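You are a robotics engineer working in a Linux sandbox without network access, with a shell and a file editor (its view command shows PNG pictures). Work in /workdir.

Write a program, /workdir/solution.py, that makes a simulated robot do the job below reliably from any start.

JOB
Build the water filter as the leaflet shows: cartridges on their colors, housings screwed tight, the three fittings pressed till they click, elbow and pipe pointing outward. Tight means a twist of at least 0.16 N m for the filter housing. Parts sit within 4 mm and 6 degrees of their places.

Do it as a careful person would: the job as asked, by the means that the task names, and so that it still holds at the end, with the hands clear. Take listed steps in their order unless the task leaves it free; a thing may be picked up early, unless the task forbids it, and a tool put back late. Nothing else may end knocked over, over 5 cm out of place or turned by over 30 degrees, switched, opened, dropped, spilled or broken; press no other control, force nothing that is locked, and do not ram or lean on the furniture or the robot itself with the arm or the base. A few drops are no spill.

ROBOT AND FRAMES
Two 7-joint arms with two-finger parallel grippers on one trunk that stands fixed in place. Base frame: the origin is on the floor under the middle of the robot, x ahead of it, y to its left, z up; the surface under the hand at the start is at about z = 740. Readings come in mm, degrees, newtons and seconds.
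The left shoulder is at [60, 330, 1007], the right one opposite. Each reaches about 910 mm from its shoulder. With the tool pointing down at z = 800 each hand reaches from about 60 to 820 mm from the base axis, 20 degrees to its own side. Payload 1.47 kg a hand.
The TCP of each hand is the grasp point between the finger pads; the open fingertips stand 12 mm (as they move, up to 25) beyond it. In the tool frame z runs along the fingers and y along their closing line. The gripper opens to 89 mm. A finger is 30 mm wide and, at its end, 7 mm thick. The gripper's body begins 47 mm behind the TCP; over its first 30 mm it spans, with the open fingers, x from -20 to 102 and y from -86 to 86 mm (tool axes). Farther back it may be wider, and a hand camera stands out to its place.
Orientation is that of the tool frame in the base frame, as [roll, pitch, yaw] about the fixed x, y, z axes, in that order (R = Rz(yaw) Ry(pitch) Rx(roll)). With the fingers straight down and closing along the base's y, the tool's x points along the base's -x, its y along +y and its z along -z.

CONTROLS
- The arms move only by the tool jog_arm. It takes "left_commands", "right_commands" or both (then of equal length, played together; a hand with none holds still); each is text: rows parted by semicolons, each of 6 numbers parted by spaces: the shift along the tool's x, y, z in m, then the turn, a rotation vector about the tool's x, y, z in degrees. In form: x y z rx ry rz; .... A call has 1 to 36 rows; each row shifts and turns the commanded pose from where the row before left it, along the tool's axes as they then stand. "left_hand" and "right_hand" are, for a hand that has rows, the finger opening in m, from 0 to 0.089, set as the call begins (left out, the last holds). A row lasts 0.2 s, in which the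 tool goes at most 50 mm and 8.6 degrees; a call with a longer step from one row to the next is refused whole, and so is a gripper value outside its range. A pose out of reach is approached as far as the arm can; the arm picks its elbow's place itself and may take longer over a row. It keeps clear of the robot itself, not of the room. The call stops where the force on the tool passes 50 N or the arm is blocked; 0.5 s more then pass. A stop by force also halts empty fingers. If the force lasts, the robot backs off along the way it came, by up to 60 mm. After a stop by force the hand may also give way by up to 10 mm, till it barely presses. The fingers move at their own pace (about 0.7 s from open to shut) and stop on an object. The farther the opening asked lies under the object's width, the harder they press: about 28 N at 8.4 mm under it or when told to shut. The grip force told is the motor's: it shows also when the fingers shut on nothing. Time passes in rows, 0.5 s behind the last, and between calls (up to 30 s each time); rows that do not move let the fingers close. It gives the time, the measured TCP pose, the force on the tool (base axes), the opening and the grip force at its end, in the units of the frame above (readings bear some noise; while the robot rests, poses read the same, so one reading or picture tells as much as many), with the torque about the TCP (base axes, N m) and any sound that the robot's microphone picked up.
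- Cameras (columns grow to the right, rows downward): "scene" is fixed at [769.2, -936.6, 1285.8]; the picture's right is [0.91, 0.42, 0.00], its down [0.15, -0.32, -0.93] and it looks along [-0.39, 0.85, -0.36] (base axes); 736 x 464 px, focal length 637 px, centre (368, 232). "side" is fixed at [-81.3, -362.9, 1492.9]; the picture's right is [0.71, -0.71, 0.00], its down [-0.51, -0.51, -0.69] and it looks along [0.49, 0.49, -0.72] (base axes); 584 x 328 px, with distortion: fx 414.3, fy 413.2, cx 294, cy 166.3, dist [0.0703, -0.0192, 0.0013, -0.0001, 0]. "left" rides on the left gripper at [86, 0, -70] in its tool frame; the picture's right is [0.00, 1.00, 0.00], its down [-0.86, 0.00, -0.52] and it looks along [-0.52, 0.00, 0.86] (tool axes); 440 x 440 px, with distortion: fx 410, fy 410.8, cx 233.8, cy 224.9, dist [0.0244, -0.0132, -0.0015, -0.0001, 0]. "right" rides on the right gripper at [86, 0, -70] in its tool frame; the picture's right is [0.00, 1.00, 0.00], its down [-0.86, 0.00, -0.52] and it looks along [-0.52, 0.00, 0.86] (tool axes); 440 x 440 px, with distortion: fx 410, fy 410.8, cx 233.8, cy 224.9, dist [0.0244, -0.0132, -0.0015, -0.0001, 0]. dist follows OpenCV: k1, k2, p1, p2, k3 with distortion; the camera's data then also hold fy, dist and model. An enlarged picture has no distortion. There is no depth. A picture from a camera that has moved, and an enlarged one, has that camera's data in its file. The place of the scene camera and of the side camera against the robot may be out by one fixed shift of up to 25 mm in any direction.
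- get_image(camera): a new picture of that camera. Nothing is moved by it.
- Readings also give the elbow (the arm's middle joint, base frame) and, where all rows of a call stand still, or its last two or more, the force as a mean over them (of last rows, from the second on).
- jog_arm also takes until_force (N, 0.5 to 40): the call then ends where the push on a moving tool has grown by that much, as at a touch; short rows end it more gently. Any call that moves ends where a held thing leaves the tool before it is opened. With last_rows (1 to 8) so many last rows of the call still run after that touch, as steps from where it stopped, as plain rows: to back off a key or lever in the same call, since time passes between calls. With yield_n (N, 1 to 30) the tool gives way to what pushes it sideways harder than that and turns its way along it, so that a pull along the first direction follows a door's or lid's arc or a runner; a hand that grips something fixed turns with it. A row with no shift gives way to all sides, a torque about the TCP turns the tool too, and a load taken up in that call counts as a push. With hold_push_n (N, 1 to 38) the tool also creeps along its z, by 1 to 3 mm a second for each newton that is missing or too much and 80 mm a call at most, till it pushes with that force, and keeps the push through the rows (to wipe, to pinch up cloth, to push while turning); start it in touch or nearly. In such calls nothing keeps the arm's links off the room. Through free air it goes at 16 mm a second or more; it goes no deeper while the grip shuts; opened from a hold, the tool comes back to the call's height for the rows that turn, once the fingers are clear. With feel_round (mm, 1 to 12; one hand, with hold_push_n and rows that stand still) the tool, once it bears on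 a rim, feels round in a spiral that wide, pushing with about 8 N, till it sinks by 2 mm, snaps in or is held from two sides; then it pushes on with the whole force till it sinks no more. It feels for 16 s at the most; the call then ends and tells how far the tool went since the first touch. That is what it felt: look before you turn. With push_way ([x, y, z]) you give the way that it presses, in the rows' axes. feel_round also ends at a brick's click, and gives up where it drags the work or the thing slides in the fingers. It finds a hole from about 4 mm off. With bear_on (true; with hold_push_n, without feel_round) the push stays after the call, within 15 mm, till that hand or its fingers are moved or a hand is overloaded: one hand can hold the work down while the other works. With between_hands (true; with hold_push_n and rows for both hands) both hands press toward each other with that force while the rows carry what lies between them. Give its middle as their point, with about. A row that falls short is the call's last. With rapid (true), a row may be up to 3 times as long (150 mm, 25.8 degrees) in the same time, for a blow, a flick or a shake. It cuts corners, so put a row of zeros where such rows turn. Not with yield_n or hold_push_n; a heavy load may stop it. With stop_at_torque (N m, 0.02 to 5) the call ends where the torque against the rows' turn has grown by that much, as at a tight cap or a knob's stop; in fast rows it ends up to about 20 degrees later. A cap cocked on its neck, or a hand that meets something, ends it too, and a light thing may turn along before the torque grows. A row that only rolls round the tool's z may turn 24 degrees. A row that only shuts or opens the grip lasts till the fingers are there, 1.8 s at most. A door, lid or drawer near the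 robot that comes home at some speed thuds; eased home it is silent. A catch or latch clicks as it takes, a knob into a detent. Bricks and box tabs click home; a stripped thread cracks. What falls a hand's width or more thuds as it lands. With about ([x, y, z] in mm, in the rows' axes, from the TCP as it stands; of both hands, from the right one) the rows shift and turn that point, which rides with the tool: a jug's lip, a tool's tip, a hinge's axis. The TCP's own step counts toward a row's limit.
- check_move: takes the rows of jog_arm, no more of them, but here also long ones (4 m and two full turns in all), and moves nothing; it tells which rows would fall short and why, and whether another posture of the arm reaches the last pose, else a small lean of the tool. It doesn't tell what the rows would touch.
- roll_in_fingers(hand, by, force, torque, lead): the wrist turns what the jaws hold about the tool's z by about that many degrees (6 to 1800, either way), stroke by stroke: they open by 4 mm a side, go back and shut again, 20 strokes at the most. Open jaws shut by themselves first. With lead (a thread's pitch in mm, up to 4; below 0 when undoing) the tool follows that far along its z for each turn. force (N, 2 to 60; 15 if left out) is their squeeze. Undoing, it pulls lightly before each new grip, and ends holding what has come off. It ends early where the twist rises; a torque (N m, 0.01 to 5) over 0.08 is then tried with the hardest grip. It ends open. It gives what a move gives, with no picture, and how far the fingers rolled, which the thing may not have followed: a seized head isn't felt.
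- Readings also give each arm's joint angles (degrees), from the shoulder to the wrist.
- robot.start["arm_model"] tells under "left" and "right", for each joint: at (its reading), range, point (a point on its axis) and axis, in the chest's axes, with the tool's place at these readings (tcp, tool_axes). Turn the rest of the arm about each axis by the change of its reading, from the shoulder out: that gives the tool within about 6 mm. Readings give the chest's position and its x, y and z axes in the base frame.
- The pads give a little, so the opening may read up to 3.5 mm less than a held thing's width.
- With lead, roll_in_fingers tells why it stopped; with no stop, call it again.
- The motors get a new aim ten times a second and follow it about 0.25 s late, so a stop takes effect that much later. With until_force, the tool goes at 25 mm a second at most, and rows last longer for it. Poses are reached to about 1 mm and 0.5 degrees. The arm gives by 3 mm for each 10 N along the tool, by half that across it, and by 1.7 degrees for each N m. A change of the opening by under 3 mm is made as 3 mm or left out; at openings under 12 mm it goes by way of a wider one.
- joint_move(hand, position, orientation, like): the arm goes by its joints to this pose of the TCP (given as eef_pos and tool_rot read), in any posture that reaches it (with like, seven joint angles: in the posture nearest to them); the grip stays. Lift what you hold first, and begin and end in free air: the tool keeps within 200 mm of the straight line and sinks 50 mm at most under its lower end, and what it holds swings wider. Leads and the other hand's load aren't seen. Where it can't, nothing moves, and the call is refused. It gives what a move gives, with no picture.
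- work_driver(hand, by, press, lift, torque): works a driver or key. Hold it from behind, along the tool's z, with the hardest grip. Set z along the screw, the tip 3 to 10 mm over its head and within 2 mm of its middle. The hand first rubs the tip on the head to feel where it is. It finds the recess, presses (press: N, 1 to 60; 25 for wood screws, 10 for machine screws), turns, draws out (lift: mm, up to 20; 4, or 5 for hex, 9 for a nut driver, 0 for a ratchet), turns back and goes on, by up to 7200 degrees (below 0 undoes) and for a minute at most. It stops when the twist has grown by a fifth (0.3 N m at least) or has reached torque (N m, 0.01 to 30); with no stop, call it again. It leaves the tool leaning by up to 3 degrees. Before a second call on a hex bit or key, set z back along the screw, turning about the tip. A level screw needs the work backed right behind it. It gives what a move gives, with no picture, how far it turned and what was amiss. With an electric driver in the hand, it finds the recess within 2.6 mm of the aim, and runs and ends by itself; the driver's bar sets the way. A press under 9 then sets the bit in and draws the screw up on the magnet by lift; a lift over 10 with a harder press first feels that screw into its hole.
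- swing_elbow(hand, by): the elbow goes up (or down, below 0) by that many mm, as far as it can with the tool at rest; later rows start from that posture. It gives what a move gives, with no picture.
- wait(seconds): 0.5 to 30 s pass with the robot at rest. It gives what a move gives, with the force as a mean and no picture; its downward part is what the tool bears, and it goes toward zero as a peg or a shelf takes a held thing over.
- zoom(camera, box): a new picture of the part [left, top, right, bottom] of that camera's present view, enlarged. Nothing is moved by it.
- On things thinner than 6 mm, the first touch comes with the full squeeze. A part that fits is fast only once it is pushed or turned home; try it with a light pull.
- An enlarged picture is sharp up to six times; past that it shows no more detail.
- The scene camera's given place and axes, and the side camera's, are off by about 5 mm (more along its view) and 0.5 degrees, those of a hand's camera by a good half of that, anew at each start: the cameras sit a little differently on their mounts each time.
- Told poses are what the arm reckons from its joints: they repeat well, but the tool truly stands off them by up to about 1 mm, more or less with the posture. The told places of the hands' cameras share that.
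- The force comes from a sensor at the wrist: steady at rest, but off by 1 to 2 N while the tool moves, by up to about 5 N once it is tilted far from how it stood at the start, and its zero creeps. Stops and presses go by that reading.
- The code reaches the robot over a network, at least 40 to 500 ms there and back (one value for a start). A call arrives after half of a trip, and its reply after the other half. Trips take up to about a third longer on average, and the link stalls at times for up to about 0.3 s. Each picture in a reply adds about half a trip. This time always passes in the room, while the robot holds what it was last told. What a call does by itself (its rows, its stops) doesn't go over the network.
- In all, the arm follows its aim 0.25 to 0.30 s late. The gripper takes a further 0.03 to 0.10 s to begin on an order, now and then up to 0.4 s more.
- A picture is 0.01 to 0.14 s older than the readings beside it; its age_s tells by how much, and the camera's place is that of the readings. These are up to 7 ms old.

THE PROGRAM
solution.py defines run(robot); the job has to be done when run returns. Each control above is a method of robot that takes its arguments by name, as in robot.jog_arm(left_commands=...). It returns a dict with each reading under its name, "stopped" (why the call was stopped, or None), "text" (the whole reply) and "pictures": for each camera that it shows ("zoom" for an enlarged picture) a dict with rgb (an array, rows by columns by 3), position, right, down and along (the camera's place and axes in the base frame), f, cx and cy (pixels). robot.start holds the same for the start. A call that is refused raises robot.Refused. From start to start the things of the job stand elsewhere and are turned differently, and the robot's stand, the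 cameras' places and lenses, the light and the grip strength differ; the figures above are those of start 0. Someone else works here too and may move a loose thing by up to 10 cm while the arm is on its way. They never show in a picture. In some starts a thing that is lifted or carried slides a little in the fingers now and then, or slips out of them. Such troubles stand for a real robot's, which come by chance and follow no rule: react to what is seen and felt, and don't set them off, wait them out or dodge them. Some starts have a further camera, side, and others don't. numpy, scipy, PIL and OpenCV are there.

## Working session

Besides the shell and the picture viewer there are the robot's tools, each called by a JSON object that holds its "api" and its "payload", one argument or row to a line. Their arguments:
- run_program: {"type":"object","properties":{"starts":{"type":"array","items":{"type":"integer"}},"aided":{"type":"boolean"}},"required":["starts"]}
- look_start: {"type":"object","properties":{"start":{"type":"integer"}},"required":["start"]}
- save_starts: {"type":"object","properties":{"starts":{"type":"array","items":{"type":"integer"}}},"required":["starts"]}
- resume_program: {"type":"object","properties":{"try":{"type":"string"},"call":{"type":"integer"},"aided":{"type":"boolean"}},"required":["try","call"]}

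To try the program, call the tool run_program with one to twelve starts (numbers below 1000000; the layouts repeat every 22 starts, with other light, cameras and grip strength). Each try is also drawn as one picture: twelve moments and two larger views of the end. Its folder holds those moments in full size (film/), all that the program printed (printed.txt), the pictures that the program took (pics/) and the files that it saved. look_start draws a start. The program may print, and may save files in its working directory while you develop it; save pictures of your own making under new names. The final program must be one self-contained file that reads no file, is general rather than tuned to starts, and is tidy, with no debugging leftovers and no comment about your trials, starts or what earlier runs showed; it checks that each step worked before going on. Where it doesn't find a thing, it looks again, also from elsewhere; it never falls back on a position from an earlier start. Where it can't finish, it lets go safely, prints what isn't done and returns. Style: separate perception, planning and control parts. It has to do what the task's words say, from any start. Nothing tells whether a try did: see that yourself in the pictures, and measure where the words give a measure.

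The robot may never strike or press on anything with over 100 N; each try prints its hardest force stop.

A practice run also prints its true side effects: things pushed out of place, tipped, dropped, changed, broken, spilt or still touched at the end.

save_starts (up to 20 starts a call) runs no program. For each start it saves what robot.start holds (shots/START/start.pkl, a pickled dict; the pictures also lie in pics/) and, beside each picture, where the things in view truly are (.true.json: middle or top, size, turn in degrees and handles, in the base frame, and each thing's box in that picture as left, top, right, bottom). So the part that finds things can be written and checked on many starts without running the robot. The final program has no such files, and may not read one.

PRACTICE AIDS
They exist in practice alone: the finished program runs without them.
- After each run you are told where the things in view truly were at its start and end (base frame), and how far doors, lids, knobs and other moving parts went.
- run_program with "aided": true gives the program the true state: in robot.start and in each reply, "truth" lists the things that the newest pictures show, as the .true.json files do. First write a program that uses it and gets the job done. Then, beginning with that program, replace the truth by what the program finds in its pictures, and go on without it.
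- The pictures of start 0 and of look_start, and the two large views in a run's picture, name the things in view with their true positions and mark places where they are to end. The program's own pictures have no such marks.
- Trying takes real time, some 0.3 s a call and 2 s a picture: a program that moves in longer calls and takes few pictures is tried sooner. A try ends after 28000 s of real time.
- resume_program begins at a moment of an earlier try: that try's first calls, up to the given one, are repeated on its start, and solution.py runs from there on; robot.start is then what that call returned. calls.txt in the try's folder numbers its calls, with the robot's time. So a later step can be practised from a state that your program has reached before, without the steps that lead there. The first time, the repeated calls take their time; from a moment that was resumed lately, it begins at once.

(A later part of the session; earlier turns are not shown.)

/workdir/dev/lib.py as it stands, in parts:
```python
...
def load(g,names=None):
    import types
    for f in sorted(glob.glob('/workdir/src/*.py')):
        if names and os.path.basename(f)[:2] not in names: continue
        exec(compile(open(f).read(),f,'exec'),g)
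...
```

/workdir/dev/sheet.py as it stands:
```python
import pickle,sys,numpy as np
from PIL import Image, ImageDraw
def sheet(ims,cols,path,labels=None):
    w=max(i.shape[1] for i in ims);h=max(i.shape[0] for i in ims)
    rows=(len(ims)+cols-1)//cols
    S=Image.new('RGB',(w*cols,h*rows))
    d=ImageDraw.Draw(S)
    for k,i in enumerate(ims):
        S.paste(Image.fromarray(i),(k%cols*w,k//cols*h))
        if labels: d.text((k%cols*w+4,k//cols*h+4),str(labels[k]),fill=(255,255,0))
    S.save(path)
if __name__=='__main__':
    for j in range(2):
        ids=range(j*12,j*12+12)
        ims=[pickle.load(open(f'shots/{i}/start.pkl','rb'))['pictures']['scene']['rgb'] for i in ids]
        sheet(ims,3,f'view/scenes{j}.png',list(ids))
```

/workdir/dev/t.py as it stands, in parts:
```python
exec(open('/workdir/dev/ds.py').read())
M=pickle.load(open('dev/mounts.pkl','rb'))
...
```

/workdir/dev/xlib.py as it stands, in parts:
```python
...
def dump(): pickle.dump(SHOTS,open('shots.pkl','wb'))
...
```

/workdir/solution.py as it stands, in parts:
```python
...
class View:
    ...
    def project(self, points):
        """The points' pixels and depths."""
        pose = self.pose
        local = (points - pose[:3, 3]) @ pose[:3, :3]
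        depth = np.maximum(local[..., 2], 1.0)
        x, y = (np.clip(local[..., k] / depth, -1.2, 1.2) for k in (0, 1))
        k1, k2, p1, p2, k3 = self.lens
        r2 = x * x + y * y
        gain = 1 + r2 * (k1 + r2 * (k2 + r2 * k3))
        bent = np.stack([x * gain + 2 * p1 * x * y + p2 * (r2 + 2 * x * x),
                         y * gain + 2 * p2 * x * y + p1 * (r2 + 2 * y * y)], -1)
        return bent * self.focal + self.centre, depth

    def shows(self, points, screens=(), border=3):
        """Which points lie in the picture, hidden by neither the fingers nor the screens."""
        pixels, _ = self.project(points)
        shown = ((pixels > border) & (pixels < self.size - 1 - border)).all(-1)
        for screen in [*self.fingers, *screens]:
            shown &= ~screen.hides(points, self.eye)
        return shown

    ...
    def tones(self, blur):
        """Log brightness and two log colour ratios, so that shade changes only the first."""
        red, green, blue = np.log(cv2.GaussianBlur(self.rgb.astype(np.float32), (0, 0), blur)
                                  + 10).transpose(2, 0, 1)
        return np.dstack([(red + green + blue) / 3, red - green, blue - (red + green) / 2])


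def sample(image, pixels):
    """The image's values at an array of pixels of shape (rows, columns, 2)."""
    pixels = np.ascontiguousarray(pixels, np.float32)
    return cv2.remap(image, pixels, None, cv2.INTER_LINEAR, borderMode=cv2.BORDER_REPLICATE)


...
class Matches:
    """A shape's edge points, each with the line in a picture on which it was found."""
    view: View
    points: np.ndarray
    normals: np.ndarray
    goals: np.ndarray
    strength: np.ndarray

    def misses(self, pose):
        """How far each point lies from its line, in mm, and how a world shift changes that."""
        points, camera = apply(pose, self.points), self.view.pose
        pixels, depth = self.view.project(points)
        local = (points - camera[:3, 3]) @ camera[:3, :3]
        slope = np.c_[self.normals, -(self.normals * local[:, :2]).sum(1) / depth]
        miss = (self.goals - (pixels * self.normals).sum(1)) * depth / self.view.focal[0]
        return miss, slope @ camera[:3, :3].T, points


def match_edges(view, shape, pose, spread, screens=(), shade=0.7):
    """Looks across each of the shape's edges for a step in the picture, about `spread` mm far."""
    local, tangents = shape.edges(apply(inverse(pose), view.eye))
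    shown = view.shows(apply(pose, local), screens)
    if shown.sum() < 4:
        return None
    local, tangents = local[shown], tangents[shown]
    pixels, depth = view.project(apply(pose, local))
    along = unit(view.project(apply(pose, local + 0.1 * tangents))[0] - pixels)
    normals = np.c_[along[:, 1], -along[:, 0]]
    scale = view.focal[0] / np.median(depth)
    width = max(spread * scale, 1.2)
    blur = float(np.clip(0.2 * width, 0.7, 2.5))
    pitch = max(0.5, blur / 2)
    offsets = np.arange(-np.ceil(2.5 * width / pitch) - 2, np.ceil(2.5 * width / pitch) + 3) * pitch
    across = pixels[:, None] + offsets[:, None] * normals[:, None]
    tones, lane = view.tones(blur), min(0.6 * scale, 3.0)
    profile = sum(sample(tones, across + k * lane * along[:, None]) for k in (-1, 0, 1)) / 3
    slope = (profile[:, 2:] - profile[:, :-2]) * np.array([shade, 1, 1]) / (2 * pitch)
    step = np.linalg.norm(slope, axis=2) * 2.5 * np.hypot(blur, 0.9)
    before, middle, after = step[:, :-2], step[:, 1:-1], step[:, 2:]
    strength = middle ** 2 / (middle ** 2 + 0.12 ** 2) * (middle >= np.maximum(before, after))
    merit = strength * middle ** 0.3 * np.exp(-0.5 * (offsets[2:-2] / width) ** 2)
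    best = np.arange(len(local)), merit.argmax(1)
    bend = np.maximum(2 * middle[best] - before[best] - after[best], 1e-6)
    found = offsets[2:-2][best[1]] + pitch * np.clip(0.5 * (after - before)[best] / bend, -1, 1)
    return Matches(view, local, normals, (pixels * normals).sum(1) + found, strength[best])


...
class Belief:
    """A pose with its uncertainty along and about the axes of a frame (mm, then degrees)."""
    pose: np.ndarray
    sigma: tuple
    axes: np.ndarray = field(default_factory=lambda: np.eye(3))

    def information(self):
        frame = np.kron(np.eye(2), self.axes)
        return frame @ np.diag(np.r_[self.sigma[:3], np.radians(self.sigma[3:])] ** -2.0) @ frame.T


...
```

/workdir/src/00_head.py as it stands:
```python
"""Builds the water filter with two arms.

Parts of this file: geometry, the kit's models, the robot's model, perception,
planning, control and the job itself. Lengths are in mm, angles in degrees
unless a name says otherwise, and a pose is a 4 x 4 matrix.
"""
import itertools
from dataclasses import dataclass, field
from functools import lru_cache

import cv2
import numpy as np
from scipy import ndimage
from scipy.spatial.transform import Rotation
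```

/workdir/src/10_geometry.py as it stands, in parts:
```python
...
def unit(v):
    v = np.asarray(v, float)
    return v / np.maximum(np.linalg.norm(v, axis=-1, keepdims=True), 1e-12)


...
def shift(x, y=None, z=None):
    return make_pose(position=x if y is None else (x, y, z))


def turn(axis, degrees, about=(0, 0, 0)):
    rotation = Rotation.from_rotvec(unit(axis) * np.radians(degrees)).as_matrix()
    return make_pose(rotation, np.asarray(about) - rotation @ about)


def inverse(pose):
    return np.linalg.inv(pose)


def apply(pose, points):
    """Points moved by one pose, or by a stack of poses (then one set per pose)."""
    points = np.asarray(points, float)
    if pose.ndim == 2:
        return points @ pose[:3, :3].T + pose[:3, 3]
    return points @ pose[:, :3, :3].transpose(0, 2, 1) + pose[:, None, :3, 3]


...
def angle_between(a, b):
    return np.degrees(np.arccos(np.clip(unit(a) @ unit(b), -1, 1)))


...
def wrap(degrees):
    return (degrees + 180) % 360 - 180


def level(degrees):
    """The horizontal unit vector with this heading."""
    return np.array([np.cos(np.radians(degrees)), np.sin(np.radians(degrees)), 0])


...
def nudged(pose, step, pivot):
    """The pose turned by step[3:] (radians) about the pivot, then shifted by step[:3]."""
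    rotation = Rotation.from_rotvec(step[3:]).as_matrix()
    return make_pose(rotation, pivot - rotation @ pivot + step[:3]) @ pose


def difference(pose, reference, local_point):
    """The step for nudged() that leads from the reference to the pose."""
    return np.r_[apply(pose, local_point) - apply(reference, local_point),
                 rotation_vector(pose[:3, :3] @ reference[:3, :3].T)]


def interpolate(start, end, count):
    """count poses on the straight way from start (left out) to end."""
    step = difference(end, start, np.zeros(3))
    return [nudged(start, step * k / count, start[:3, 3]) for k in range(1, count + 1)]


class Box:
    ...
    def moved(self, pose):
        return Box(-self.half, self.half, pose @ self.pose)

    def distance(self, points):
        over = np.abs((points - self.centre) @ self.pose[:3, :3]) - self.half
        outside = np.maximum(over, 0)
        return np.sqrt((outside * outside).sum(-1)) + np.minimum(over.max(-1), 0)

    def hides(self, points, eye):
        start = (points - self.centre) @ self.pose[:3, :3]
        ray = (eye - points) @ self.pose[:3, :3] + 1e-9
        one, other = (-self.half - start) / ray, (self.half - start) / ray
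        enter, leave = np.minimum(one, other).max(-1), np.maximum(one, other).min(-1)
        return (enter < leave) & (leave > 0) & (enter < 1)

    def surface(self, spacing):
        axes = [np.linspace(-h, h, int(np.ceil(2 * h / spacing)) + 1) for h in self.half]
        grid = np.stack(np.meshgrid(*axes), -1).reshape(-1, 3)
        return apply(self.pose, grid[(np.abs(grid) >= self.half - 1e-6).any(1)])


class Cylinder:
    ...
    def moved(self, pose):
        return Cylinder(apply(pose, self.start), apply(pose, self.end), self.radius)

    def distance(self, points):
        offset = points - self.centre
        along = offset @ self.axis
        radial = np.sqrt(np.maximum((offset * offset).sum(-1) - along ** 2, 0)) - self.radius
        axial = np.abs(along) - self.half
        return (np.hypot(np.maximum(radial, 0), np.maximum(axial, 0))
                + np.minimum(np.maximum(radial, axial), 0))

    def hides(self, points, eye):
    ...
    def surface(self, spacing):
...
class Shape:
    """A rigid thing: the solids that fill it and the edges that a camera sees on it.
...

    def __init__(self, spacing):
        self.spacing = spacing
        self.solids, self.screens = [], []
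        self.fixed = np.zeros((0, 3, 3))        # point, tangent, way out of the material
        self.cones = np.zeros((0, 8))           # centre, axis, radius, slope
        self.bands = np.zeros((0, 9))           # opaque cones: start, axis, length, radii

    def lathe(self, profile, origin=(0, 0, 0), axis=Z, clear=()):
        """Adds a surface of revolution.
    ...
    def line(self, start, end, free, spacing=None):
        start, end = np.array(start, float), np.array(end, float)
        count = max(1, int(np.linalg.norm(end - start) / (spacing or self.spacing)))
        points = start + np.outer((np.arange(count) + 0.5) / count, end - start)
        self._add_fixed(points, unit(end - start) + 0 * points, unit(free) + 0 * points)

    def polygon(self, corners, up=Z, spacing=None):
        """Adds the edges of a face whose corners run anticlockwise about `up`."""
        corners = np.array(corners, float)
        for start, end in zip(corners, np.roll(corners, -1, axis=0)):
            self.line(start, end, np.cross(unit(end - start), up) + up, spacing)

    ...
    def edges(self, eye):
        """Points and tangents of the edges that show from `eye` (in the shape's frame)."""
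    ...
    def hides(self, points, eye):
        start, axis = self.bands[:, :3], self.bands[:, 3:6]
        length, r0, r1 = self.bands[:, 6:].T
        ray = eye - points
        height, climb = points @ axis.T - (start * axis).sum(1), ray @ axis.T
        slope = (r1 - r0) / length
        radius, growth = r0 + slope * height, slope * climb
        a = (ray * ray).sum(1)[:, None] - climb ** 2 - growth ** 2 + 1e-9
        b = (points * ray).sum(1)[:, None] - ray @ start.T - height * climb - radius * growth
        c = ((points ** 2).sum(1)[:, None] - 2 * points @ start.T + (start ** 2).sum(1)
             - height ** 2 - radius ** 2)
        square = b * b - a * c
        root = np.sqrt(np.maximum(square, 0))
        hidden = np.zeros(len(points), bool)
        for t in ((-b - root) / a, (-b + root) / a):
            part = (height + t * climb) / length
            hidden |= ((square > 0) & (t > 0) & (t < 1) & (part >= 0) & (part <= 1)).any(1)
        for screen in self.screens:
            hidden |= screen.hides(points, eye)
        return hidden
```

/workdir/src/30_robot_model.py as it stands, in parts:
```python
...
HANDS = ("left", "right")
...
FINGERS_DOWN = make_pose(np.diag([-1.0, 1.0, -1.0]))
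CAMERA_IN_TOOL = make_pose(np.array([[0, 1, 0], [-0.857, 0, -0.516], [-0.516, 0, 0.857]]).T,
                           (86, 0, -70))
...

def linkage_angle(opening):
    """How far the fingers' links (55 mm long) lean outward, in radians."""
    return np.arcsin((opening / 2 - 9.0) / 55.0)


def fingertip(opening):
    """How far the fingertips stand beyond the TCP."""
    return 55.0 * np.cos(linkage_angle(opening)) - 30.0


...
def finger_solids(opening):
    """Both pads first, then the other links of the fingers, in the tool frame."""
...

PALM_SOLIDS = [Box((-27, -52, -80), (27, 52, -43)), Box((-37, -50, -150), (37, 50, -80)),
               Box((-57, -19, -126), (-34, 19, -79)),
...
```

View /workdir/view/a.png

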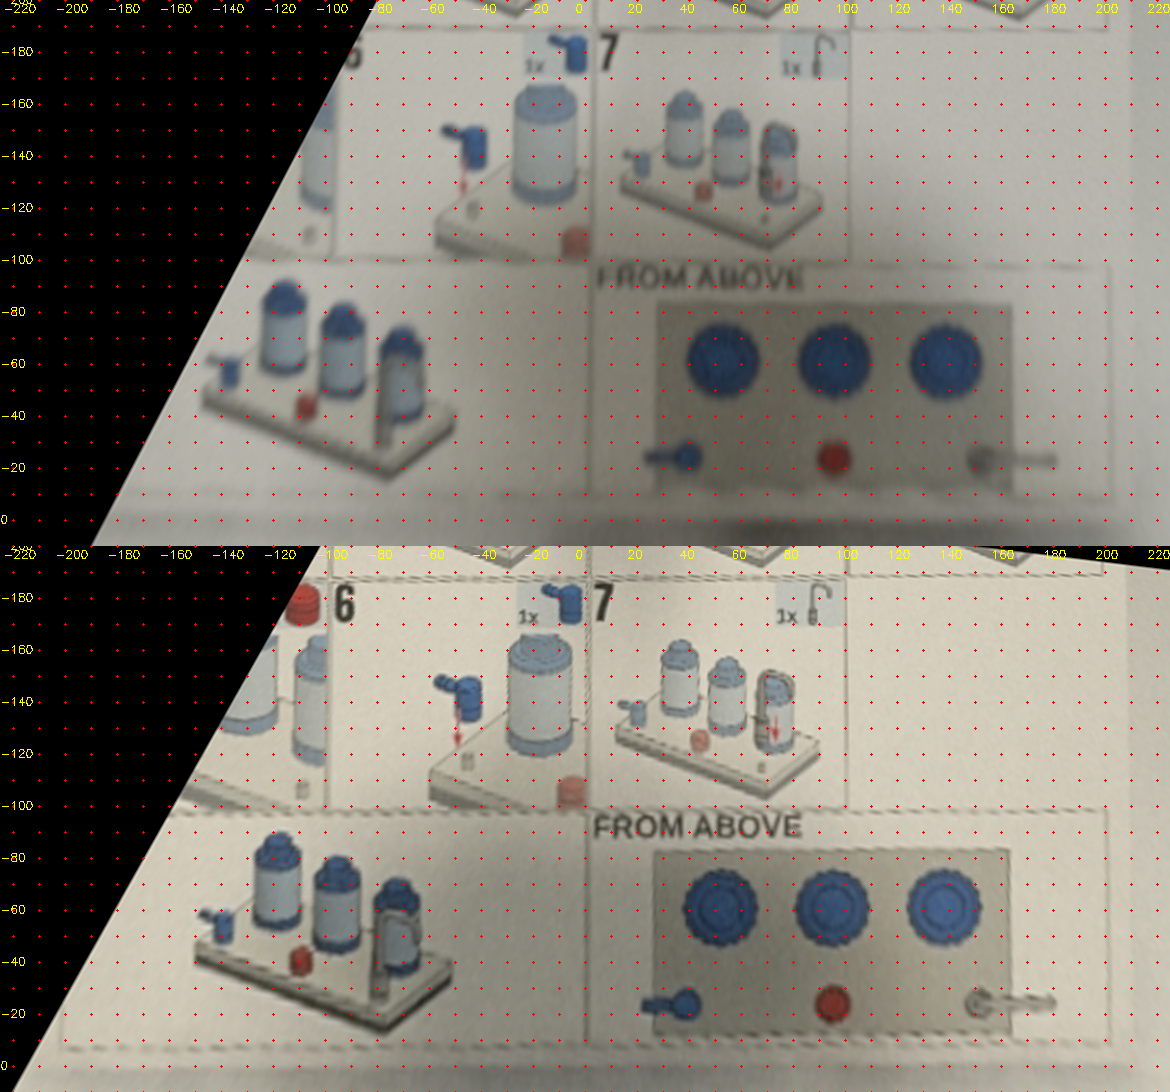

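```bash
cd /workdir; python3 - <<'E'
p='src/10_geometry.py'; s=open(p).read()
s=s.replace('''    def __init__(self, spacing):
        self.spacing = spacing
        self.solids, self.screens = [], []
''','''    def __init__(self, spacing, solids, spots=None):
        self.spacing, self.solids = spacing, solids
        self.points = np.vstack([solid.surface(2.5 * spacing) for solid in solids])
        self.middle = (self.points.min(0) + self.points.max(0)) / 2
        if spots is None:
            spots = np.vstack([Cylinder(s.start + 0.2 * (s.end - s.start), s.end - 0.2 * (s.end - s.start),
                                        0.6 * s.radius).surface(4 * spacing) for s in solids])
        self.spots = np.array(spots, float)     # points that show the thing's own colour
''')
s=s.replace('''        for screen in self.screens:
            hidden |= screen.hides(points, eye)
''','')
s=s.replace('''def interpolate(start''','''def thinned(items, count):
    """At most `count` of the items, evenly picked."""
    return items[np.linspace(0, len(items) - 1, min(count, len(items))).round().astype(int)]


def ramp(value, zero, one):
    return np.clip((value - zero) / (one - zero), 0, 1)


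def interpolate(start''')
open(p,'w').write(s)

p='src/30_robot_model.py'; s=open(p).read()
a=s.index('CAMERA_IN_TOOL = make_pose'); b=s.index('def linkage_angle')
s=s[:a]+'CAMERA_IN_TOOL = shift(86, 0, -70) @ turn(Y, -31.13) @ turn(Z, 90)\n\n\n'+s[b:]
s=s.replace('''PALM_SOLIDS = [''','''def finger_shape(opening):
    """The edges of the fingertips that the hand's own camera sees against the room."""
    gap, tip = opening / 2, fingertip(opening)
    shape = Shape(0.7, finger_solids(round(opening))[:2], spots=[])
    for side in (1, -1):
        mirror = np.array([1, side, 1])
        for start, end, free in (((-14.45, gap, tip - 5), (-14.45, gap, tip - 22), -X),
                                 ((-10.5, gap, tip - 1.5), (10.5, gap, tip - 1.5), Z),
                                 ((13.55, gap + 2.8, tip), (13.55, gap + 6, tip), Z),
                                 ((16.1, gap + 6.7, tip - 3), (16.1, gap + 6.7, tip - 16), Y)):
            shape.line(mirror * start, mirror * end, mirror * free)
    return shape


PALM_SOLIDS = [''')
open(p,'w').write(s)
E
cat > src/20_kit.py <<'E'

# =============================================================================
# The kit's models
# =============================================================================
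# A part's frame has its origin in the middle of the end that meets the base,
# z along its axis and x toward its barb or spout. The base's frame lies on its
# plate, with x from IN to OUT and y from the pins to the sockets. The board's
# frame lies on its top, with x toward the risers' holders and y toward the
# leaflet. The leaflet's frame lies under the middle of its lower edge.

TABLE_TOP = 740.0
BOARD_THICKNESS = 12.0
BOARD_HALF = np.array([420.0, 165.0])
BASE_HALF = np.array([140.0, 70.0])
BASE_THICKNESS = 32.0
NECK_HEIGHT = 12.0
PIN_HEIGHT = 13.0
RISER_DEPTH = 16.0
SOCKETS = [np.array([x, 26.0, 0]) for x in (-88, 0, 88)]
PINS = {"elbow": np.array([-115.0, -47, 0]), "knob": np.array([0.0, -47, 0]),
        "pipe": np.array([115.0, -47, 0])}
RISER_HOLDERS = [np.array([205.0, y, 0]) for y in (-30, 40, 110)]
PIPE_HOLDER = np.array([300.0, -60, 0])
HOLDER_HEIGHT = 22.0


def rectangle(half, height=0.0):
    return [(x * half[0], y * half[1], height) for x, y in ((-1, -1), (1, -1), (1, 1), (-1, 1))]


def base_shape():
    solids = [Box((*-BASE_HALF, -BASE_THICKNESS), (*BASE_HALF, 0))]
    solids += [Cylinder(socket, socket + NECK_HEIGHT * Z, 24.5) for socket in SOCKETS]
    solids += [Cylinder(pin, pin + PIN_HEIGHT * Z, 5) for pin in PINS.values()]
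    shape = Shape(3.0, solids, [(x, y, 0) for x in (44, -44, 130, -130) for y in (0, 60, -62)])
    shape.polygon(rectangle(BASE_HALF), spacing=7)
    for socket in SOCKETS:
        shape.lathe([(24.3, 0, 0), (24.3, 11.4, 0), (20.3, 11.4, 1), (20.3, 0, 0), (7.1, 0, 1),
                     (7.1, -12, 0)], socket)
    for pin in PINS.values():
        shape.lathe([(5, 0, 0), (5, 12, 0), (4, 13, 1), (0, 13, 0)], pin)
    return shape


def holder_shape():
    shape = Shape(2.5, [Cylinder((0, 0, 0), HOLDER_HEIGHT * Z, 15.5)])
    shape.lathe([(15.4, 0, 0), (15.4, 21, 0), (14.6, 22, 0), (11.4, 22, 1), (11.4, 0, 0)])
    return shape


def board_shape():
    solids = [Box((*-BOARD_HALF, -BOARD_THICKNESS), (*BOARD_HALF, 0))]
    solids += [Cylinder(place, place + 16 * Z, 12.5) for place in RISER_HOLDERS]
    solids.append(Cylinder(PIPE_HOLDER, PIPE_HOLDER + HOLDER_HEIGHT * Z, 15.5))
    shape = Shape(12.0, solids, [(x, y, 0) for x in range(-400, 401, 100) for y in (-150, 0, 150)])
    shape.polygon(rectangle(BOARD_HALF))
    return shape


def leaflet_shape():
    face = shift(0, 0, 3) @ turn(X, 62)
    discs = [(52, 61, 0), (95, 61, 0), (138, 61, 0)]
    solids = [Box((-210, 0, -depth), (210, height, 0), face) for height, depth in ((297, 12), (200, 70))]
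    solids.append(Box((-210, 20, 0), (210, 195, 30)))
    shape = Shape(10.0, solids, apply(face, [discs[1], discs[0], discs[2], (-118, 83, 0),
                                             (-96, 75, 0), (-73, 66, 0)]))
    for corners in ([(-210, 0, 0), (210, 0, 0), (210, 297, 0), (-210, 297, 0)],
                    [(27, 12, 0), (163, 12, 0), (163, 83, 0), (27, 83, 0)]):
        shape.polygon(apply(face, corners), face[:3, 2])
    for disc in discs:
        shape.lathe([(14, 0, 1), (0, 0, 0)], apply(face, disc), face[:3, 2])
    return shape


def riser_shape():
    shape = Shape(2.0, [Cylinder((0, 0, 0), 68 * Z, 7)])
    shape.lathe([(4.3, 5, 0), (4.3, 0, 1), (5.8, 0, 0), (7, 1.2, 1), (7, 66.8, 1), (5.8, 68, 0),
                 (4.3, 68, 1), (4.3, 63, 0)])
    return shape


def cartridge_shape():
    shape = Shape(3.0, [Cylinder((0, 0, 0), 80 * Z, 20)])
    shape.lathe([(8, 10, 0), (8, 1.5, 1), (9.5, 0, 0), (19.7, 0.3, 1), (19.7, 79.7, 1),
                 (9.5, 80, 0), (8, 78.5, 1), (8, 70, 0)])
    return shape


def housing_shape():
    shape = Shape(3.0, [Cylinder((0, 0, 0), 16 * Z, 28.5), Cylinder(16 * Z, 93 * Z, 27.7),
                        Cylinder(93 * Z, 110 * Z, 17)])
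    shape.lathe([(25.5, 0, 0), (28.3, 0, 1), (28.3, 16, 1), (27.7, 16, 0), (27.7, 84, 1),
                 (27.7, 89, 1), (24, 93, 1), (16.9, 93, 0), (16.9, 108, 0), (14.7, 110, 1),
                 (0, 110, 0)], clear=(3,))
    return shape


def knob_shape():
    shape = Shape(2.0, [Cylinder((0, 0, 0), 24 * Z, 14)])
    shape.lathe([(5.2, 8, 0), (5.2, 1.2, 1), (6.4, 0, 0), (13.9, 0.3, 1), (13.9, 21, 1),
                 (11, 24, 1), (0, 24, 0)])
    return shape


def elbow_shape():
    barb = 24.5 * Z
    shape = Shape(2.0, [Cylinder((0, 0, 0), 34 * Z, 12), Cylinder(barb + 12 * X, barb + 29 * X, 6.2),
                        Cylinder(barb + 29 * X, barb + 35 * X, 4.5)])
    shape.lathe([(5.2, 8, 0), (5.2, 1.2, 1), (6.4, 0, 0), (11.9, 0.3, 1), (11.9, 14, 1),
                 (11.9, 32, 1), (10, 34, 1), (0, 34, 0)])
    shape.lathe([(5.4, 11, 0), (5.4, 21, 0), (6.4, 21, 0), (5, 27, 0), (6.4, 27, 0), (4, 35, 1),
                 (0, 35, 0)], barb, X)
    return shape


def pipe_shape():
    def arc(centre, radius, headings):
        return [np.array(centre) + radius * level(angle)[[0, 2, 1]] for angle in headings]

    path = np.array([40 * Z, *arc((22, 0, 103), 22, (180, 157, 135, 112, 90)),
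                     *arc((43, 0, 113), 12, (90, 60, 30, 0)), (55, 0, 100)])
    tube = [Cylinder(path[a], path[b], 4.9) for a, b in itertools.pairwise((0, 1, 3, 5, 6, 8, 10))]
    shape = Shape(2.5, [Cylinder((0, 0, 0), 40 * Z, 11), *tube])
    shape.lathe([(5.2, 8, 0), (5.2, 1.2, 0), (6.4, 0, 0), (10.9, 0.3, 1), (10.9, 14, 1),
                 (10.9, 38.2, 1), (9.5, 40, 0), (0, 40, 0)])
    for start, end in itertools.pairwise(path):
        shape.lathe([(4.8, 0, 0), (4.8, np.linalg.norm(end - start), 0)], start, end - start)
    shape.lathe([(4.8, -1, 0), (4.8, 0, 1), (0, 0, 0)], path[-1], -Z)
    return shape


@dataclass(eq=False)
class Kind:
    """What a thing looks like, and the attitudes in which it can rest on a level top."""
    name: str
    shape: Shape
    colour: str
    rests: list
    round: bool = False             # the same however it is turned about its axis
    reversible: bool = False        # the same with either end up


UPRIGHT, LYING, UPTURNED = np.eye(4), turn(X, 90), turn(X, 180)
BOARD = Kind("board", board_shape(), "green", [UPRIGHT])
LEAFLET = Kind("leaflet", leaflet_shape(), "blue", [UPRIGHT])
BASE = Kind("base", base_shape(), "white", [UPRIGHT])
HOLDER = Kind("holder", holder_shape(), "green", [UPRIGHT], round=True)
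RISER = Kind("riser", riser_shape(), "yellow", [UPRIGHT, LYING], round=True, reversible=True)
CARTRIDGES = {colour: Kind(f"{colour} cartridge", cartridge_shape(), colour, [UPRIGHT, LYING],
                           round=True, reversible=True) for colour in ("orange", "black", "white")}
HOUSING = Kind("housing", housing_shape(), "blue", [LYING, UPRIGHT, UPTURNED], round=True)
KNOB = Kind("knob", knob_shape(), "red", [UPRIGHT, LYING, UPTURNED], round=True)
ELBOW = Kind("elbow", elbow_shape(), "blue",
             [turn(Y, 12) @ turn(X, 90), turn(Y, 12) @ turn(X, -90), UPRIGHT, UPTURNED])
PIPE = Kind("pipe", pipe_shape(), "steel", [turn(X, 94), turn(X, -94), UPRIGHT])
PARTS = [HOUSING] * 3 + [RISER] * 3 + [KNOB, ELBOW, *CARTRIDGES.values(), PIPE]
E
cat > src/40_vision.py <<'E'

# =============================================================================
# Perception: pictures and the fitting of edges
# =============================================================================

HUES = {"blue": (130, 30, 0.4), "green": (-160, 35, 0.16), "red": (-24, 16, 0.5),
        "orange": (-63, 12, 0.6), "yellow": (-83, 9, 0.7)}    # angle, width, least chroma


class Camera:
    """How a hand's camera really sits, and which tones grey things have in its pictures."""

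    def __init__(self):
        self.correction = np.eye(4)
        self.grey = np.array([5.1, 0, 0], np.float32)


class View:
    """One picture of a hand's camera, freed of distortion."""

    def __init__(self, picture, camera, tool, opening):
        self.camera, self.tool, self.opening = camera, tool, opening
        self.focal, self.centre = picture["f"], np.array([picture["cx"], picture["cy"]]) - 0.5
        self.rgb, self.size = picture["rgb"], np.array(picture["rgb"].shape[1::-1])
        if "dist" in picture:
            told, plain = (np.array([[self.focal, 0, self.centre[0]], [0, fy, self.centre[1]], Z])
                           for fy in (picture.get("fy", self.focal), self.focal))
            grid = cv2.initUndistortRectifyMap(told, np.array(picture["dist"], float), None, plain,
                                               tuple(self.size), cv2.CV_32FC1)
            self.rgb = cv2.remap(self.rgb, *grid, cv2.INTER_CUBIC, borderMode=cv2.BORDER_REPLICATE)
        self.fingers = [link.moved(tool) for link in finger_solids(round(opening))[:6]]
        self._tones = {}

    @property
    def pose(self):
        return self.tool @ CAMERA_IN_TOOL @ self.camera.correction

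    @property
    def eye(self):
        return self.pose[:3, 3]

    def project(self, points):
        """The points' pixels and depths."""
        pose = self.pose
        local = (points - pose[:3, 3]) @ pose[:3, :3]
        depth = np.maximum(local[..., 2], 1.0)
        return local[..., :2] * (self.focal / depth[..., None]) + self.centre, depth

    def shows(self, points, screens=(), border=4):
        """Which points lie in the picture, hidden by neither the fingers nor the screens."""
        pixels, _ = self.project(points)
        shown = ((pixels > border) & (pixels < self.size - 1 - border)).all(-1)
        if shown.any():
            eye, middle = self.eye, points[shown].mean(0)
            spread = np.linalg.norm(points[shown] - middle, axis=1).max()
            sight = Cylinder(eye, middle, spread)
            for screen in [*self.fingers, *screens]:
                if sight.distance(screen.centre) < screen.reach + spread:
                    shown &= ~screen.hides(points, eye)
        return shown

    def tones(self, blur):
        """Log brightness and two log colour ratios, so that shade changes only the first."""
        if blur not in self._tones:
            smooth = cv2.GaussianBlur(self.rgb.astype(np.float32), (0, 0), blur)
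            red, green, blue = np.log(smooth + 10).transpose(2, 0, 1)
            self._tones[blur] = np.dstack([(red + green + blue) / 3, red - green,
                                           blue - (red + green) / 2])
        return self._tones[blur]

    def likeness(self, colour):
        """For each pixel, from 0 to 1, how well it has this colour."""
        light, redness, blueness = (self.tones(1.0) - self.camera.grey).transpose(2, 0, 1)
        chroma = np.hypot(redness, blueness)
        if colour in HUES:
            angle, width, least = HUES[colour]
            off = np.abs(wrap(np.degrees(np.arctan2(blueness, redness)) - angle))
            return ramp(off, 1.6 * width, width) * ramp(chroma, 0.5 * least, least)
        bright = {"white": ramp(light, -1.2, -0.7), "black": ramp(light, -0.4, -0.9), "steel": 1}
        return bright[colour] * ramp(chroma, 0.45, 0.3) * (1 - 0.8 * self.likeness("green"))


def sample(image, pixels):
    """The image's values at an array of pixels of shape (rows, columns, 2)."""
    pixels = np.ascontiguousarray(pixels, np.float32)
    return cv2.remap(image, pixels, None, cv2.INTER_LINEAR, borderMode=cv2.BORDER_REPLICATE)


@dataclass
class Matches:
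    """A shape's edge points, each with the line in a picture on which it was found."""
    view: View
    points: np.ndarray
    normals: np.ndarray
    goals: np.ndarray
    strength: np.ndarray

    def misses(self, pose):
        """How far each point lies from its line, in mm, and how a world shift changes that."""
        points, camera = apply(pose, self.points), self.view.pose
        pixels, depth = self.view.project(points)
        local = (points - camera[:3, 3]) @ camera[:3, :3]
        slope = np.c_[self.normals, -(self.normals * local[:, :2]).sum(1) / depth]
        miss = (self.goals - (pixels * self.normals).sum(1)) * depth / self.view.focal
        return miss, slope @ camera[:3, :3].T, points


def match_edges(view, shape, pose, spread, screens=()):
    """Looks across each of the shape's edges for a step in the picture, about `spread` mm far."""
    if not view.shows(apply(pose, shape.fixed[::4, 0])).any():
        return None
    local, tangents = shape.edges(apply(inverse(pose), view.eye))
    shown = view.shows(apply(pose, local), screens)
    if shown.sum() < 6:
        return None
    local, tangents = local[shown], tangents[shown]
    pixels, depth = view.project(apply(pose, local))
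    along = unit(view.project(apply(pose, local + 0.1 * tangents))[0] - pixels)
    normals = np.c_[along[:, 1], -along[:, 0]]
    scale = view.focal / np.median(depth)
    width = max(spread * scale, 1.2)
    blur = float(min((0.7, 1.0, 1.6, 2.5), key=lambda blur: abs(blur - 0.2 * width)))
    pitch = max(0.5, blur / 2)
    offsets = np.arange(-np.ceil(2.5 * width / pitch) - 2, np.ceil(2.5 * width / pitch) + 3) * pitch
    across = pixels[:, None] + offsets[:, None] * normals[:, None]
    tones, lane = view.tones(blur), np.clip(0.6 * scale, 1.0, 3.0)
    profile = sum(sample(tones, across + k * lane * along[:, None]) for k in (-1, 0, 1)) / 3
    slope = (profile[:, 2:] - profile[:, :-2]) * np.array([0.7, 1, 1]) / (2 * pitch)
    step = np.linalg.norm(slope, axis=2) * 2.5 * np.hypot(blur, 0.9)
    before, middle, after = step[:, :-2], step[:, 1:-1], step[:, 2:]
    strength = middle ** 2 / (middle ** 2 + 0.12 ** 2) * (middle >= np.maximum(before, after))
    merit = strength * middle ** 0.3 * np.exp(-0.5 * (offsets[2:-2] / width) ** 2)
    best = np.arange(len(local)), merit.argmax(1)
    bend = np.maximum(2 * middle[best] - before[best] - after[best], 1e-6)
    found = offsets[2:-2][best[1]] + pitch * np.clip(0.5 * (after - before)[best] / bend, -1, 1)
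    return Matches(view, local, normals, (pixels * normals).sum(1) + found, strength[best])


@dataclass
class Belief:
    """A pose with its uncertainty along and about the axes of a frame (mm, then degrees)."""
    pose: np.ndarray
    sigma: tuple
    axes: np.ndarray = field(default_factory=lambda: np.eye(3))

    def information(self):
        frame = np.kron(np.eye(2), self.axes)
        return frame @ np.diag(np.r_[self.sigma[:3], np.radians(self.sigma[3:])] ** -2.0) @ frame.T


def fit_pose(shape, belief, views, spreads, screens=(), start=None):
    """Lays the shape's edges on those in the pictures, looking less far in each round."""
    pose, prior = belief.pose if start is None else start, belief.information()
    for spread in spreads:
        found = [m for m in (match_edges(v, shape, pose, spread, screens) for v in views) if m]
        for tolerance in (1.0, 0.7, 0.5):
            pivot = apply(pose, shape.middle)
            normal, pull = prior.copy(), prior @ difference(belief.pose, pose, shape.middle)
            for matches in found:
                miss, slope, points = matches.misses(pose)
                rows = np.c_[slope, np.cross(points - pivot, slope)]
                noise = 0.3 + np.linalg.norm(pivot - matches.view.eye) / 300
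                outlier = miss / (tolerance * max(spread, noise))
                weight = (matches.strength / (1 + outlier ** 2) ** 2
                          * min(1, 80 / len(miss)) / noise ** 2)
                normal += rows.T @ (rows * weight[:, None])
                pull += rows.T @ (miss * weight)
            pose = nudged(pose, np.linalg.solve(normal, pull), pivot)
    return pose


def edge_support(shape, pose, views, screens=()):
    """The share of the shape's visible edge that the pictures bear out, and its point count."""
    scores = []
    for view in views:
        tolerance = 0.4 + np.linalg.norm(apply(pose, shape.middle) - view.eye) / 400
        matches = match_edges(view, shape, pose, tolerance, screens)
        if matches:
            scores += list(matches.strength * np.exp(-0.5 * (matches.misses(pose)[0] / tolerance) ** 2))
    return float(np.mean(scores or [0])), len(scores)


def calibrate(camera, views):
    """Learns the camera's grey from the table, and its true place from the hand's own fingers."""
    tones = np.vstack([view.tones(1.0)[::5, ::5].reshape(-1, 3) for view in views])
    bright = tones[tones[:, 0] > np.percentile(tones[:, 0], 50)]
    plain = bright[(np.abs(bright[:, 1:] - [0.04, -0.1]) < [0.15, 0.3]).all(1)]
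    if len(plain) > 100:
        camera.grey = np.median(plain, axis=0)

    camera.correction = np.eye(4)
    own = [copy.copy(view) for view in views]
    for view in own:
        view.tool, view.fingers = np.eye(4), []
    shape = finger_shape(np.median([view.opening for view in views]))
    belief = Belief(np.eye(4), (3, 3, 3, 0.25, 0.25, 0.25))
    fits = [fit_pose(shape, belief, own, (2.5, 1.5, 0.8, 0.4), start=shift(offset))
            for offset in (0 * X, 3 * X, -3 * X, 3 * Y, -3 * Y, 4 * Z, -4 * Z)]
    seen = max(fits, key=lambda pose: edge_support(shape, pose, own))
    camera.correction = inverse(CAMERA_IN_TOOL) @ inverse(seen) @ CAMERA_IN_TOOL
E
cat > src/45_finder.py <<'E'

# =============================================================================
# Perception: the model of the table, and finding things on it
# =============================================================================

@dataclass(eq=False)
class Thing:
    kind: Kind
    pose: np.ndarray = None         # None while it isn't known where the thing is

    @property
    def solids(self):
        return [solid.moved(self.pose) for solid in self.kind.shape.solids]

    @property
    def points(self):
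        return apply(self.pose, self.kind.shape.points)

    @property
    def middle(self):
        return apply(self.pose, self.kind.shape.middle)


class World:
    """Where the things are believed to be."""

    def __init__(self):
        self.board, self.leaflet, self.base = Thing(BOARD), Thing(LEAFLET), Thing(BASE)
        self.parts = [Thing(kind) for kind in PARTS]

    def things(self, but=()):
        return [thing for thing in (self.board, self.leaflet, self.base, *self.parts)
                if thing.pose is not None and thing not in but]

    def solids(self, but=()):
        return [solid for thing in self.things(but) for solid in thing.solids]

    def floor(self, points, kind=None):
        """The height of the table, the board or the base's plate under the points."""
        height = np.full(points.shape[:-1], TABLE_TOP)
        for top, half in ((self.board, BOARD_HALF), (self.base, BASE_HALF)):
            if top.kind is kind or kind is LEAFLET:
                break
            if top.pose is not None:
                over = (np.abs(apply(inverse(top.pose), points)[..., :2]) <= half).all(-1)
                height = np.where(over, top.pose[2, 3], height)
        return height

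    def settled(self, kind, pose):
        """The pose raised or lowered till the thing touches what is under it."""
        points = apply(pose, kind.shape.points)
        return shift(0, 0, (self.floor(points, kind) - points[:, 2]).max()) @ pose


class Evidence:
    """A picture prepared for trying very many poses against it."""

    DIRECTIONS = 8

    def __init__(self, view, colour, screens, tolerance):
        self.view, self.colour = view, view.likeness(colour)
        rows, columns = np.gradient(view.tones(1.0) * np.float32([0.7, 1, 1]), axis=(0, 1))
        xx, yy, xy = (columns ** 2).sum(2), (rows ** 2).sum(2), (rows * columns).sum(2)
        strength = (xx + yy) / (xx + yy + 0.035 ** 2)
        along = np.arctan2(2 * xy, xx - yy) + np.pi
        pixels = tolerance * view.focal / (view.eye[2] - TABLE_TOP)
        disc = cv2.getStructuringElement(cv2.MORPH_ELLIPSE, (2 * round(0.6 * pixels) + 1,) * 2)
        self.edges = np.stack([cv2.GaussianBlur(cv2.dilate(
            np.float32(strength * ramp(np.cos(along - angle), 0.2, 0.9)), disc), (0, 0), pixels / 2)
            for angle in np.linspace(0, 2 * np.pi, self.DIRECTIONS, False)])
        self.clear = np.ones(self.colour.shape, np.uint8)
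        for screen in [*view.fingers, *screens]:
            outline, depth = view.project(screen.surface(screen.reach / 3))
            if (depth > 20).any():
                cv2.fillConvexPoly(self.clear, cv2.convexHull(np.int32(outline[depth > 20])), 0)
        self.clear[[0, -1]] = self.clear[:, [0, -1]] = 0

    def _locate(self, places, offsets):
        pose, view = self.view.pose, self.view
        local = (np.float32((places - pose[:3, 3]) @ pose[:3, :3]).T[:, :, None]
                 + np.float32(offsets @ pose[:3, :3]).T[:, None])
        rays = local[:2] / np.maximum(local[2], 1)
        column, row = (np.clip(rays[k] * view.focal + np.float32(view.centre[k] + 0.5), 0,
                               view.size[k] - 1).astype(np.int32) for k in (0, 1))
        return rays, row, column

    def colour_at(self, places, offsets):
        """For each place, the sum of the colour's likeness at the offsets, and how many show."""
        _, row, column = self._locate(places, offsets)
        clear = self.clear[row, column]
        return np.array([(self.colour[row, column] * clear).sum(1), clear.sum(1)])

    def edges_at(self, places, offsets, tangents):
        """The same for the strength of edges that run along the tangents."""
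        rays, row, column = self._locate(places, offsets)
        x, y, z = np.float32(tangents @ self.view.pose[:3, :3]).T
        angle = np.arctan2(y - rays[1] * z, x - rays[0] * z)
        direction = np.rint(angle * (self.DIRECTIONS / np.pi)).astype(np.int32) % self.DIRECTIONS
        clear = self.clear[row, column]
        return np.array([(self.edges[direction, row, column] * clear).sum(1), clear.sum(1)])


@dataclass
class Search:
    """Where to look for a thing's middle, and how finely."""
    low: np.ndarray
    high: np.ndarray
    step: float = 3.0
    headings: np.ndarray = field(default_factory=lambda: np.arange(0, 360, 10))


def propose(world, kind, views, search, screens, count):
    """The likeliest rough poses of a thing, out of all places, rests and headings."""
    shape = kind.shape
    grid = np.stack(np.meshgrid(*(np.arange(low, high, search.step) for low, high
                                  in zip(search.low[:2], search.high[:2])), [0]), -1).reshape(-1, 3)
    grid[:, 2] = world.floor(grid, kind)
    evidence = [Evidence(view, kind.colour, screens, search.step) for view in views]
    found = []
    for rest in kind.rests:
        key = min(shape.spots, key=lambda spot: np.linalg.norm(spot - shape.middle))
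        rest = shift(*-apply(rest, key)[:2], -apply(rest, shape.points)[:, 2].min()) @ rest
        key = apply(rest, key)[None]
        places = grid[promising(evidence, grid, key, plain=kind.colour not in HUES and kind is not BASE)]
        near = [(item, item.view.shows(places + key, border=-30 - 0.4 * np.ptp(shape.points, axis=0).max()))
                for item in evidence]
        marks = thinned(np.stack(shape.edges(apply(inverse(rest), (0, -1, 450))), 1), 60)
        spots = thinned(shape.spots, 20)
        period = 1 if kind.round and abs(rest[2, 2]) > 0.9 else 180 if kind.reversible else 360
        for angle in search.headings[search.headings < period]:
            pose = turn(Z, angle) @ rest
            edge, colour = np.zeros((2, 2, len(places)))
            for item, shown in near:
                colour[:, shown] += item.colour_at(places[shown], apply(pose, spots))
                edge[:, shown] += item.edges_at(places[shown], apply(pose, marks[:, 0]),
                                                marks[:, 1] @ pose[:3, :3].T)
            score = (edge[0] / (edge[1] + 0.25 * len(marks))
                     * (0.2 + colour[0] / (colour[1] + 0.1 * len(spots))))
            found += [(score[k], shift(places[k]) @ pose) for k in np.argsort(-score)[:12]]
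    chosen = []
    for _, pose in sorted(found, key=lambda entry: -entry[0]):
        if len(chosen) < count and all(mismatch(kind, pose, other) > 3 * search.step for other in chosen):
            chosen.append(pose)
    return chosen


def promising(evidence, grid, key, plain):
    """The places where the colour shows; for a thing of no hue, edges have to be near too."""
    keep = np.zeros(len(grid), bool)
    for item in evidence:
        hopeful = item.colour_at(grid, key)[0] > 0.3
        if plain:
            size = 2 * round(8 * item.view.focal / (item.view.eye[2] - TABLE_TOP)) + 1
            busy = cv2.blur(item.edges.max(0), (size, size))
            hopeful &= busy[item._locate(grid, key)[1:]][:, 0] > 0.3
        keep |= hopeful
    return keep


def mismatch(kind, pose, other):
    """How far apart two poses put the ends of a thing, alike ends counting as the same."""
    low, high = kind.shape.points.min(0), kind.shape.points.max(0)
    ends = [low[2] * Z, high[2] * Z] + ([] if kind.round else [high[0] * X + high[2] * Z, low])
    here, there = apply(pose, ends), apply(other, ends)
    return min(np.linalg.norm(here - there[::way], axis=1).max()
               for way in ((1, -1) if kind.reversible else (1,)))


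def colour_support(kind, pose, views, screens=()):
    """The share of the thing's visible surface that has its colour."""
    spots, values = apply(pose, kind.shape.spots), []
    for view in views:
        shown = view.shows(spots, screens)
        if shown.any():
            values += list(sample(view.likeness(kind.colour), view.project(spots[shown])[0][None])[0])
    return float(np.mean(values or [0]))


def rating(kind, pose, views, screens=()):
    """From 0 to 1, how well the pictures show this thing in this pose."""
    support, count = edge_support(kind.shape, pose, views, screens)
    return support * count / (count + 10) * (0.25 + 0.75 * colour_support(kind, pose, views, screens))


def refine(world, kind, pose, views, screens, spreads):
    """Fits a thing that rests on something: level if the pictures agree, else leaning."""
    shape = kind.shape
    attitude = nearest_rest(kind, pose)
    flat = world.settled(kind, attitude)
    pose_level = fit_pose(shape, Belief(flat, (20, 20, 0.4, 0.4, 0.4, 30)), views, spreads, screens)
    if kind not in PARTS:
        return pose_level
    leaning = fit_pose(shape, Belief(pose, (20, 20, 6, 12, 12, 30)), views, spreads, screens)
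    leaning = fit_pose(shape, Belief(world.settled(kind, leaning), (20, 20, 1.5, 12, 12, 30)), views,
                       spreads[-2:], screens, start=leaning)
    gain = (edge_support(shape, leaning, views, screens)[0]
            - edge_support(shape, pose_level, views, screens)[0])
    return leaning if gain > 0.04 else pose_level


def nearest_rest(kind, pose):
    """The pose tipped by the least angle into an attitude in which the thing rests."""
    turns = []
    for rest in kind.rests + [rest @ UPTURNED for rest in kind.rests if kind.reversible]:
        up = pose[:3, :3] @ rest[2, :3]
        if kind.round and abs(rest[2, 2]) < 0.5:
            up = unit(Z - pose[:3, 2] * pose[2, 2] + 1e-6 * pose[:3, 0])
        turns.append((angle_between(up, Z), np.cross(up, Z) + 1e-12))
    angle, axis = min(turns, key=lambda entry: entry[0])
    return turn(axis, angle, apply(pose, kind.shape.middle)) @ pose


def detect(world, thing, views, search, count=8):
    """The thing's best pose in the pictures, with its rating; known things are left out."""
    kind = thing.kind
    screens = world.solids(but=(thing, world.board))
    best = 0.0, None
    for pose in propose(world, kind, views, search, screens, count):
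        pose = refine(world, kind, pose, views, screens, (1.5 * search.step, 3, 2, 1.2, 1))
        score = rating(kind, pose, views, screens)
        if score > best[0]:
            best = score, pose
    return best
E
sed -i 's/^import itertools/import copy\nimport itertools/' src/00_head.py
cat > dev/ds.py <<'E'
import sys; sys.path.insert(0,'/workdir/dev'); import lib,pickle,json,glob,time; lib.load(globals())
from sheet import sheet
np.set_printoptions(precision=1, suppress=True, linewidth=170); cv2.setNumThreads(1)
def load_views(path):
    cams={h:Camera() for h in HANDS}; out=[]
    for tag,h,d in pickle.load(open(path,'rb')):
        if 'lens' in d:
            pic=dict(rgb=d['rgb'],f=d['focal'][0],fy=d['focal'][1],cx=d['centre'][0]+.5,cy=d['centre'][1]+.5,dist=d['lens'])
        else: pic=d['picture']
        v=View(pic,cams[h],d['tool'],d['opening']); v.tag=tag; v.hand=h
        out.append(v)
    return out,cams
def overlay(v,items,scale=1.5,gamma=0.8):
    im=cv2.resize((255*(v.rgb/255.)**gamma).astype('u1'),None,fx=scale,fy=scale,interpolation=cv2.INTER_CUBIC)
    for k,(shape,pose) in enumerate(items):
        p,_=shape.edges(apply(inverse(pose),v.eye)); p=apply(pose,p); p=p[v.shows(p)]
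        for u in (v.project(p)[0]+.5)*scale-.5: cv2.circle(im,tuple(int(round(x*8)) for x in u),6,[(255,0,255),(0,255,255),(255,255,0)][k%3],-1,cv2.LINE_AA,3)
    return im
def rect(v,o,ex,ey,ur,vr,s,g=5):
    u=np.arange(*ur,1/s); w=np.arange(*vr,1/s); U,V=np.meshgrid(u,w)
    im=cv2.remap(v.rgb,v.project(np.array(o)+U[...,None]*np.array(ex)+V[...,None]*np.array(ey))[0].astype('f4'),None,cv2.INTER_CUBIC)
    im=(255*(im/255.)**0.7).astype('u1')
    for a in range(-600,600,g):
        x=int(round((a-u[0])*s))
        if a%(2*g)==0: cv2.putText(im,str(a),(x-10,12),0,0.38,(255,255,0)); cv2.putText(im,str(a),(0,int((a-w[0])*s)+3),0,0.38,(255,255,0))
        for b in range(-600,600,g): cv2.circle(im,(x,int(round((b-w[0])*s))),1,(255,0,0),-1)
    return im
def true_things(start):
    out=[]
    for s in (start%22,start%22+22):
        for f in glob.glob(f'/workdir/shots/{s}/pics/*.true.json'):
            for t in json.load(open(f))['things']:
                if not any(o['name']==t['name'] and np.linalg.norm(np.subtract(o['centre'],t['centre']))<10 for o in out): out.append(t)
    return out
def true_of(start,name): return [t for t in true_things(start) if all(w in t['name'] for w in name.split()) and (name=='leaflet' or 'leaflet' not in t['name'])]
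DATA=sorted(glob.glob('/workdir/runs/009_start*/shots.pkl'))+sorted(glob.glob('/workdir/runs/008_start*/shots.pkl'))
def start_of(path): return int(path.split('start')[-1].split('/')[0])
def pmap(f,items):
    import multiprocessing as mp
    with mp.get_context('fork').Pool(2) as p:
        for r in p.imap(f,items): yield r
E
cat > dev/t_det.py <<'E'
import os; os.environ['OMP_NUM_THREADS']=os.environ['OPENBLAS_NUM_THREADS']='1'
exec(open('/workdir/dev/ds.py').read())
def one(path):
    s=start_of(path); vs,cams=load_views(path); vs=[v for v in vs if v.tag=='survey']; t0=time.time()
    for h in HANDS: calibrate(cams[h],[v for v in vs if v.hand==h])
    w=World(); line=f'{s}: '
    def do(th,search):
        nonlocal line
        t1=time.time(); r,pose=detect(w,th,vs,search); th.pose=pose
        tr=true_of(s,th.kind.name); ref=th.middle if pose is not None else np.zeros(3)
        e=min([np.linalg.norm((ref-t['centre'])[:2 if th.kind not in PARTS else 3]) for t in tr] or [-1])
        line+=f'{th.kind.name[:3]} {r:.2f}/{e:.0f}{"!!" if e>5 else ""} '
        T.append(round(time.time()-t1,1))
    T=[]
    do(w.board,Search(np.array([250,-200]),np.array([750,350]),8,np.arange(-100,-79,2)))
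    do(w.leaflet,Search(np.array([500,-600]),np.array([1000,600]),5,np.arange(-130,-49,4)))
    S=Search(np.array([180,-520]),np.array([900,700]))
    do(w.base,Search(S.low,S.high,6,np.arange(0,360,6)))
    for p in w.parts: do(p,S)
    pickle.dump([(t.kind.name,t.pose) for t in w.things()],open(f'/workdir/dev/world_{s}.pkl','wb'))
    return line+f' t={time.time()-t0:.0f}'+(str(T) if s==44 else '')
sel=[p for p in DATA if len(sys.argv)<2 or str(start_of(p)) in sys.argv[1:]]
for l in pmap(one,sel): print(l,flush=True)
E
python3 dev/t_det.py 44 58
```

```text
44: boa 0.38/206!! lea 0.18/6!! bas 0.73/3 hou 0.76/4 hou 0.72/4 hou 0.54/12!! ris 0.60/2 ris 0.54/2 ris 0.52/2 kno 0.65/4 elb 0.80/3 ora 0.62/4 bla 0.60/544!! whi 0.63/4 pip 0.46/7!!  t=55[1.9, 0.9, 10.6, 2.4, 2.3, 1.7, 1.7, 1.6, 1.6, 1.0, 2.4, 1.8, 2.9, 3.5, 18.3]
58: boa 0.45/196!! lea 0.20/7!! bas 0.75/0 hou 0.75/1 hou 0.67/1 hou 0.62/6!! ris 0.66/1 ris 0.65/0 ris 0.61/1 kno 0.73/1 elb 0.74/1 ora 0.82/1 bla 0.63/12!! whi 0.69/1 pip 0.57/2  t=58
```

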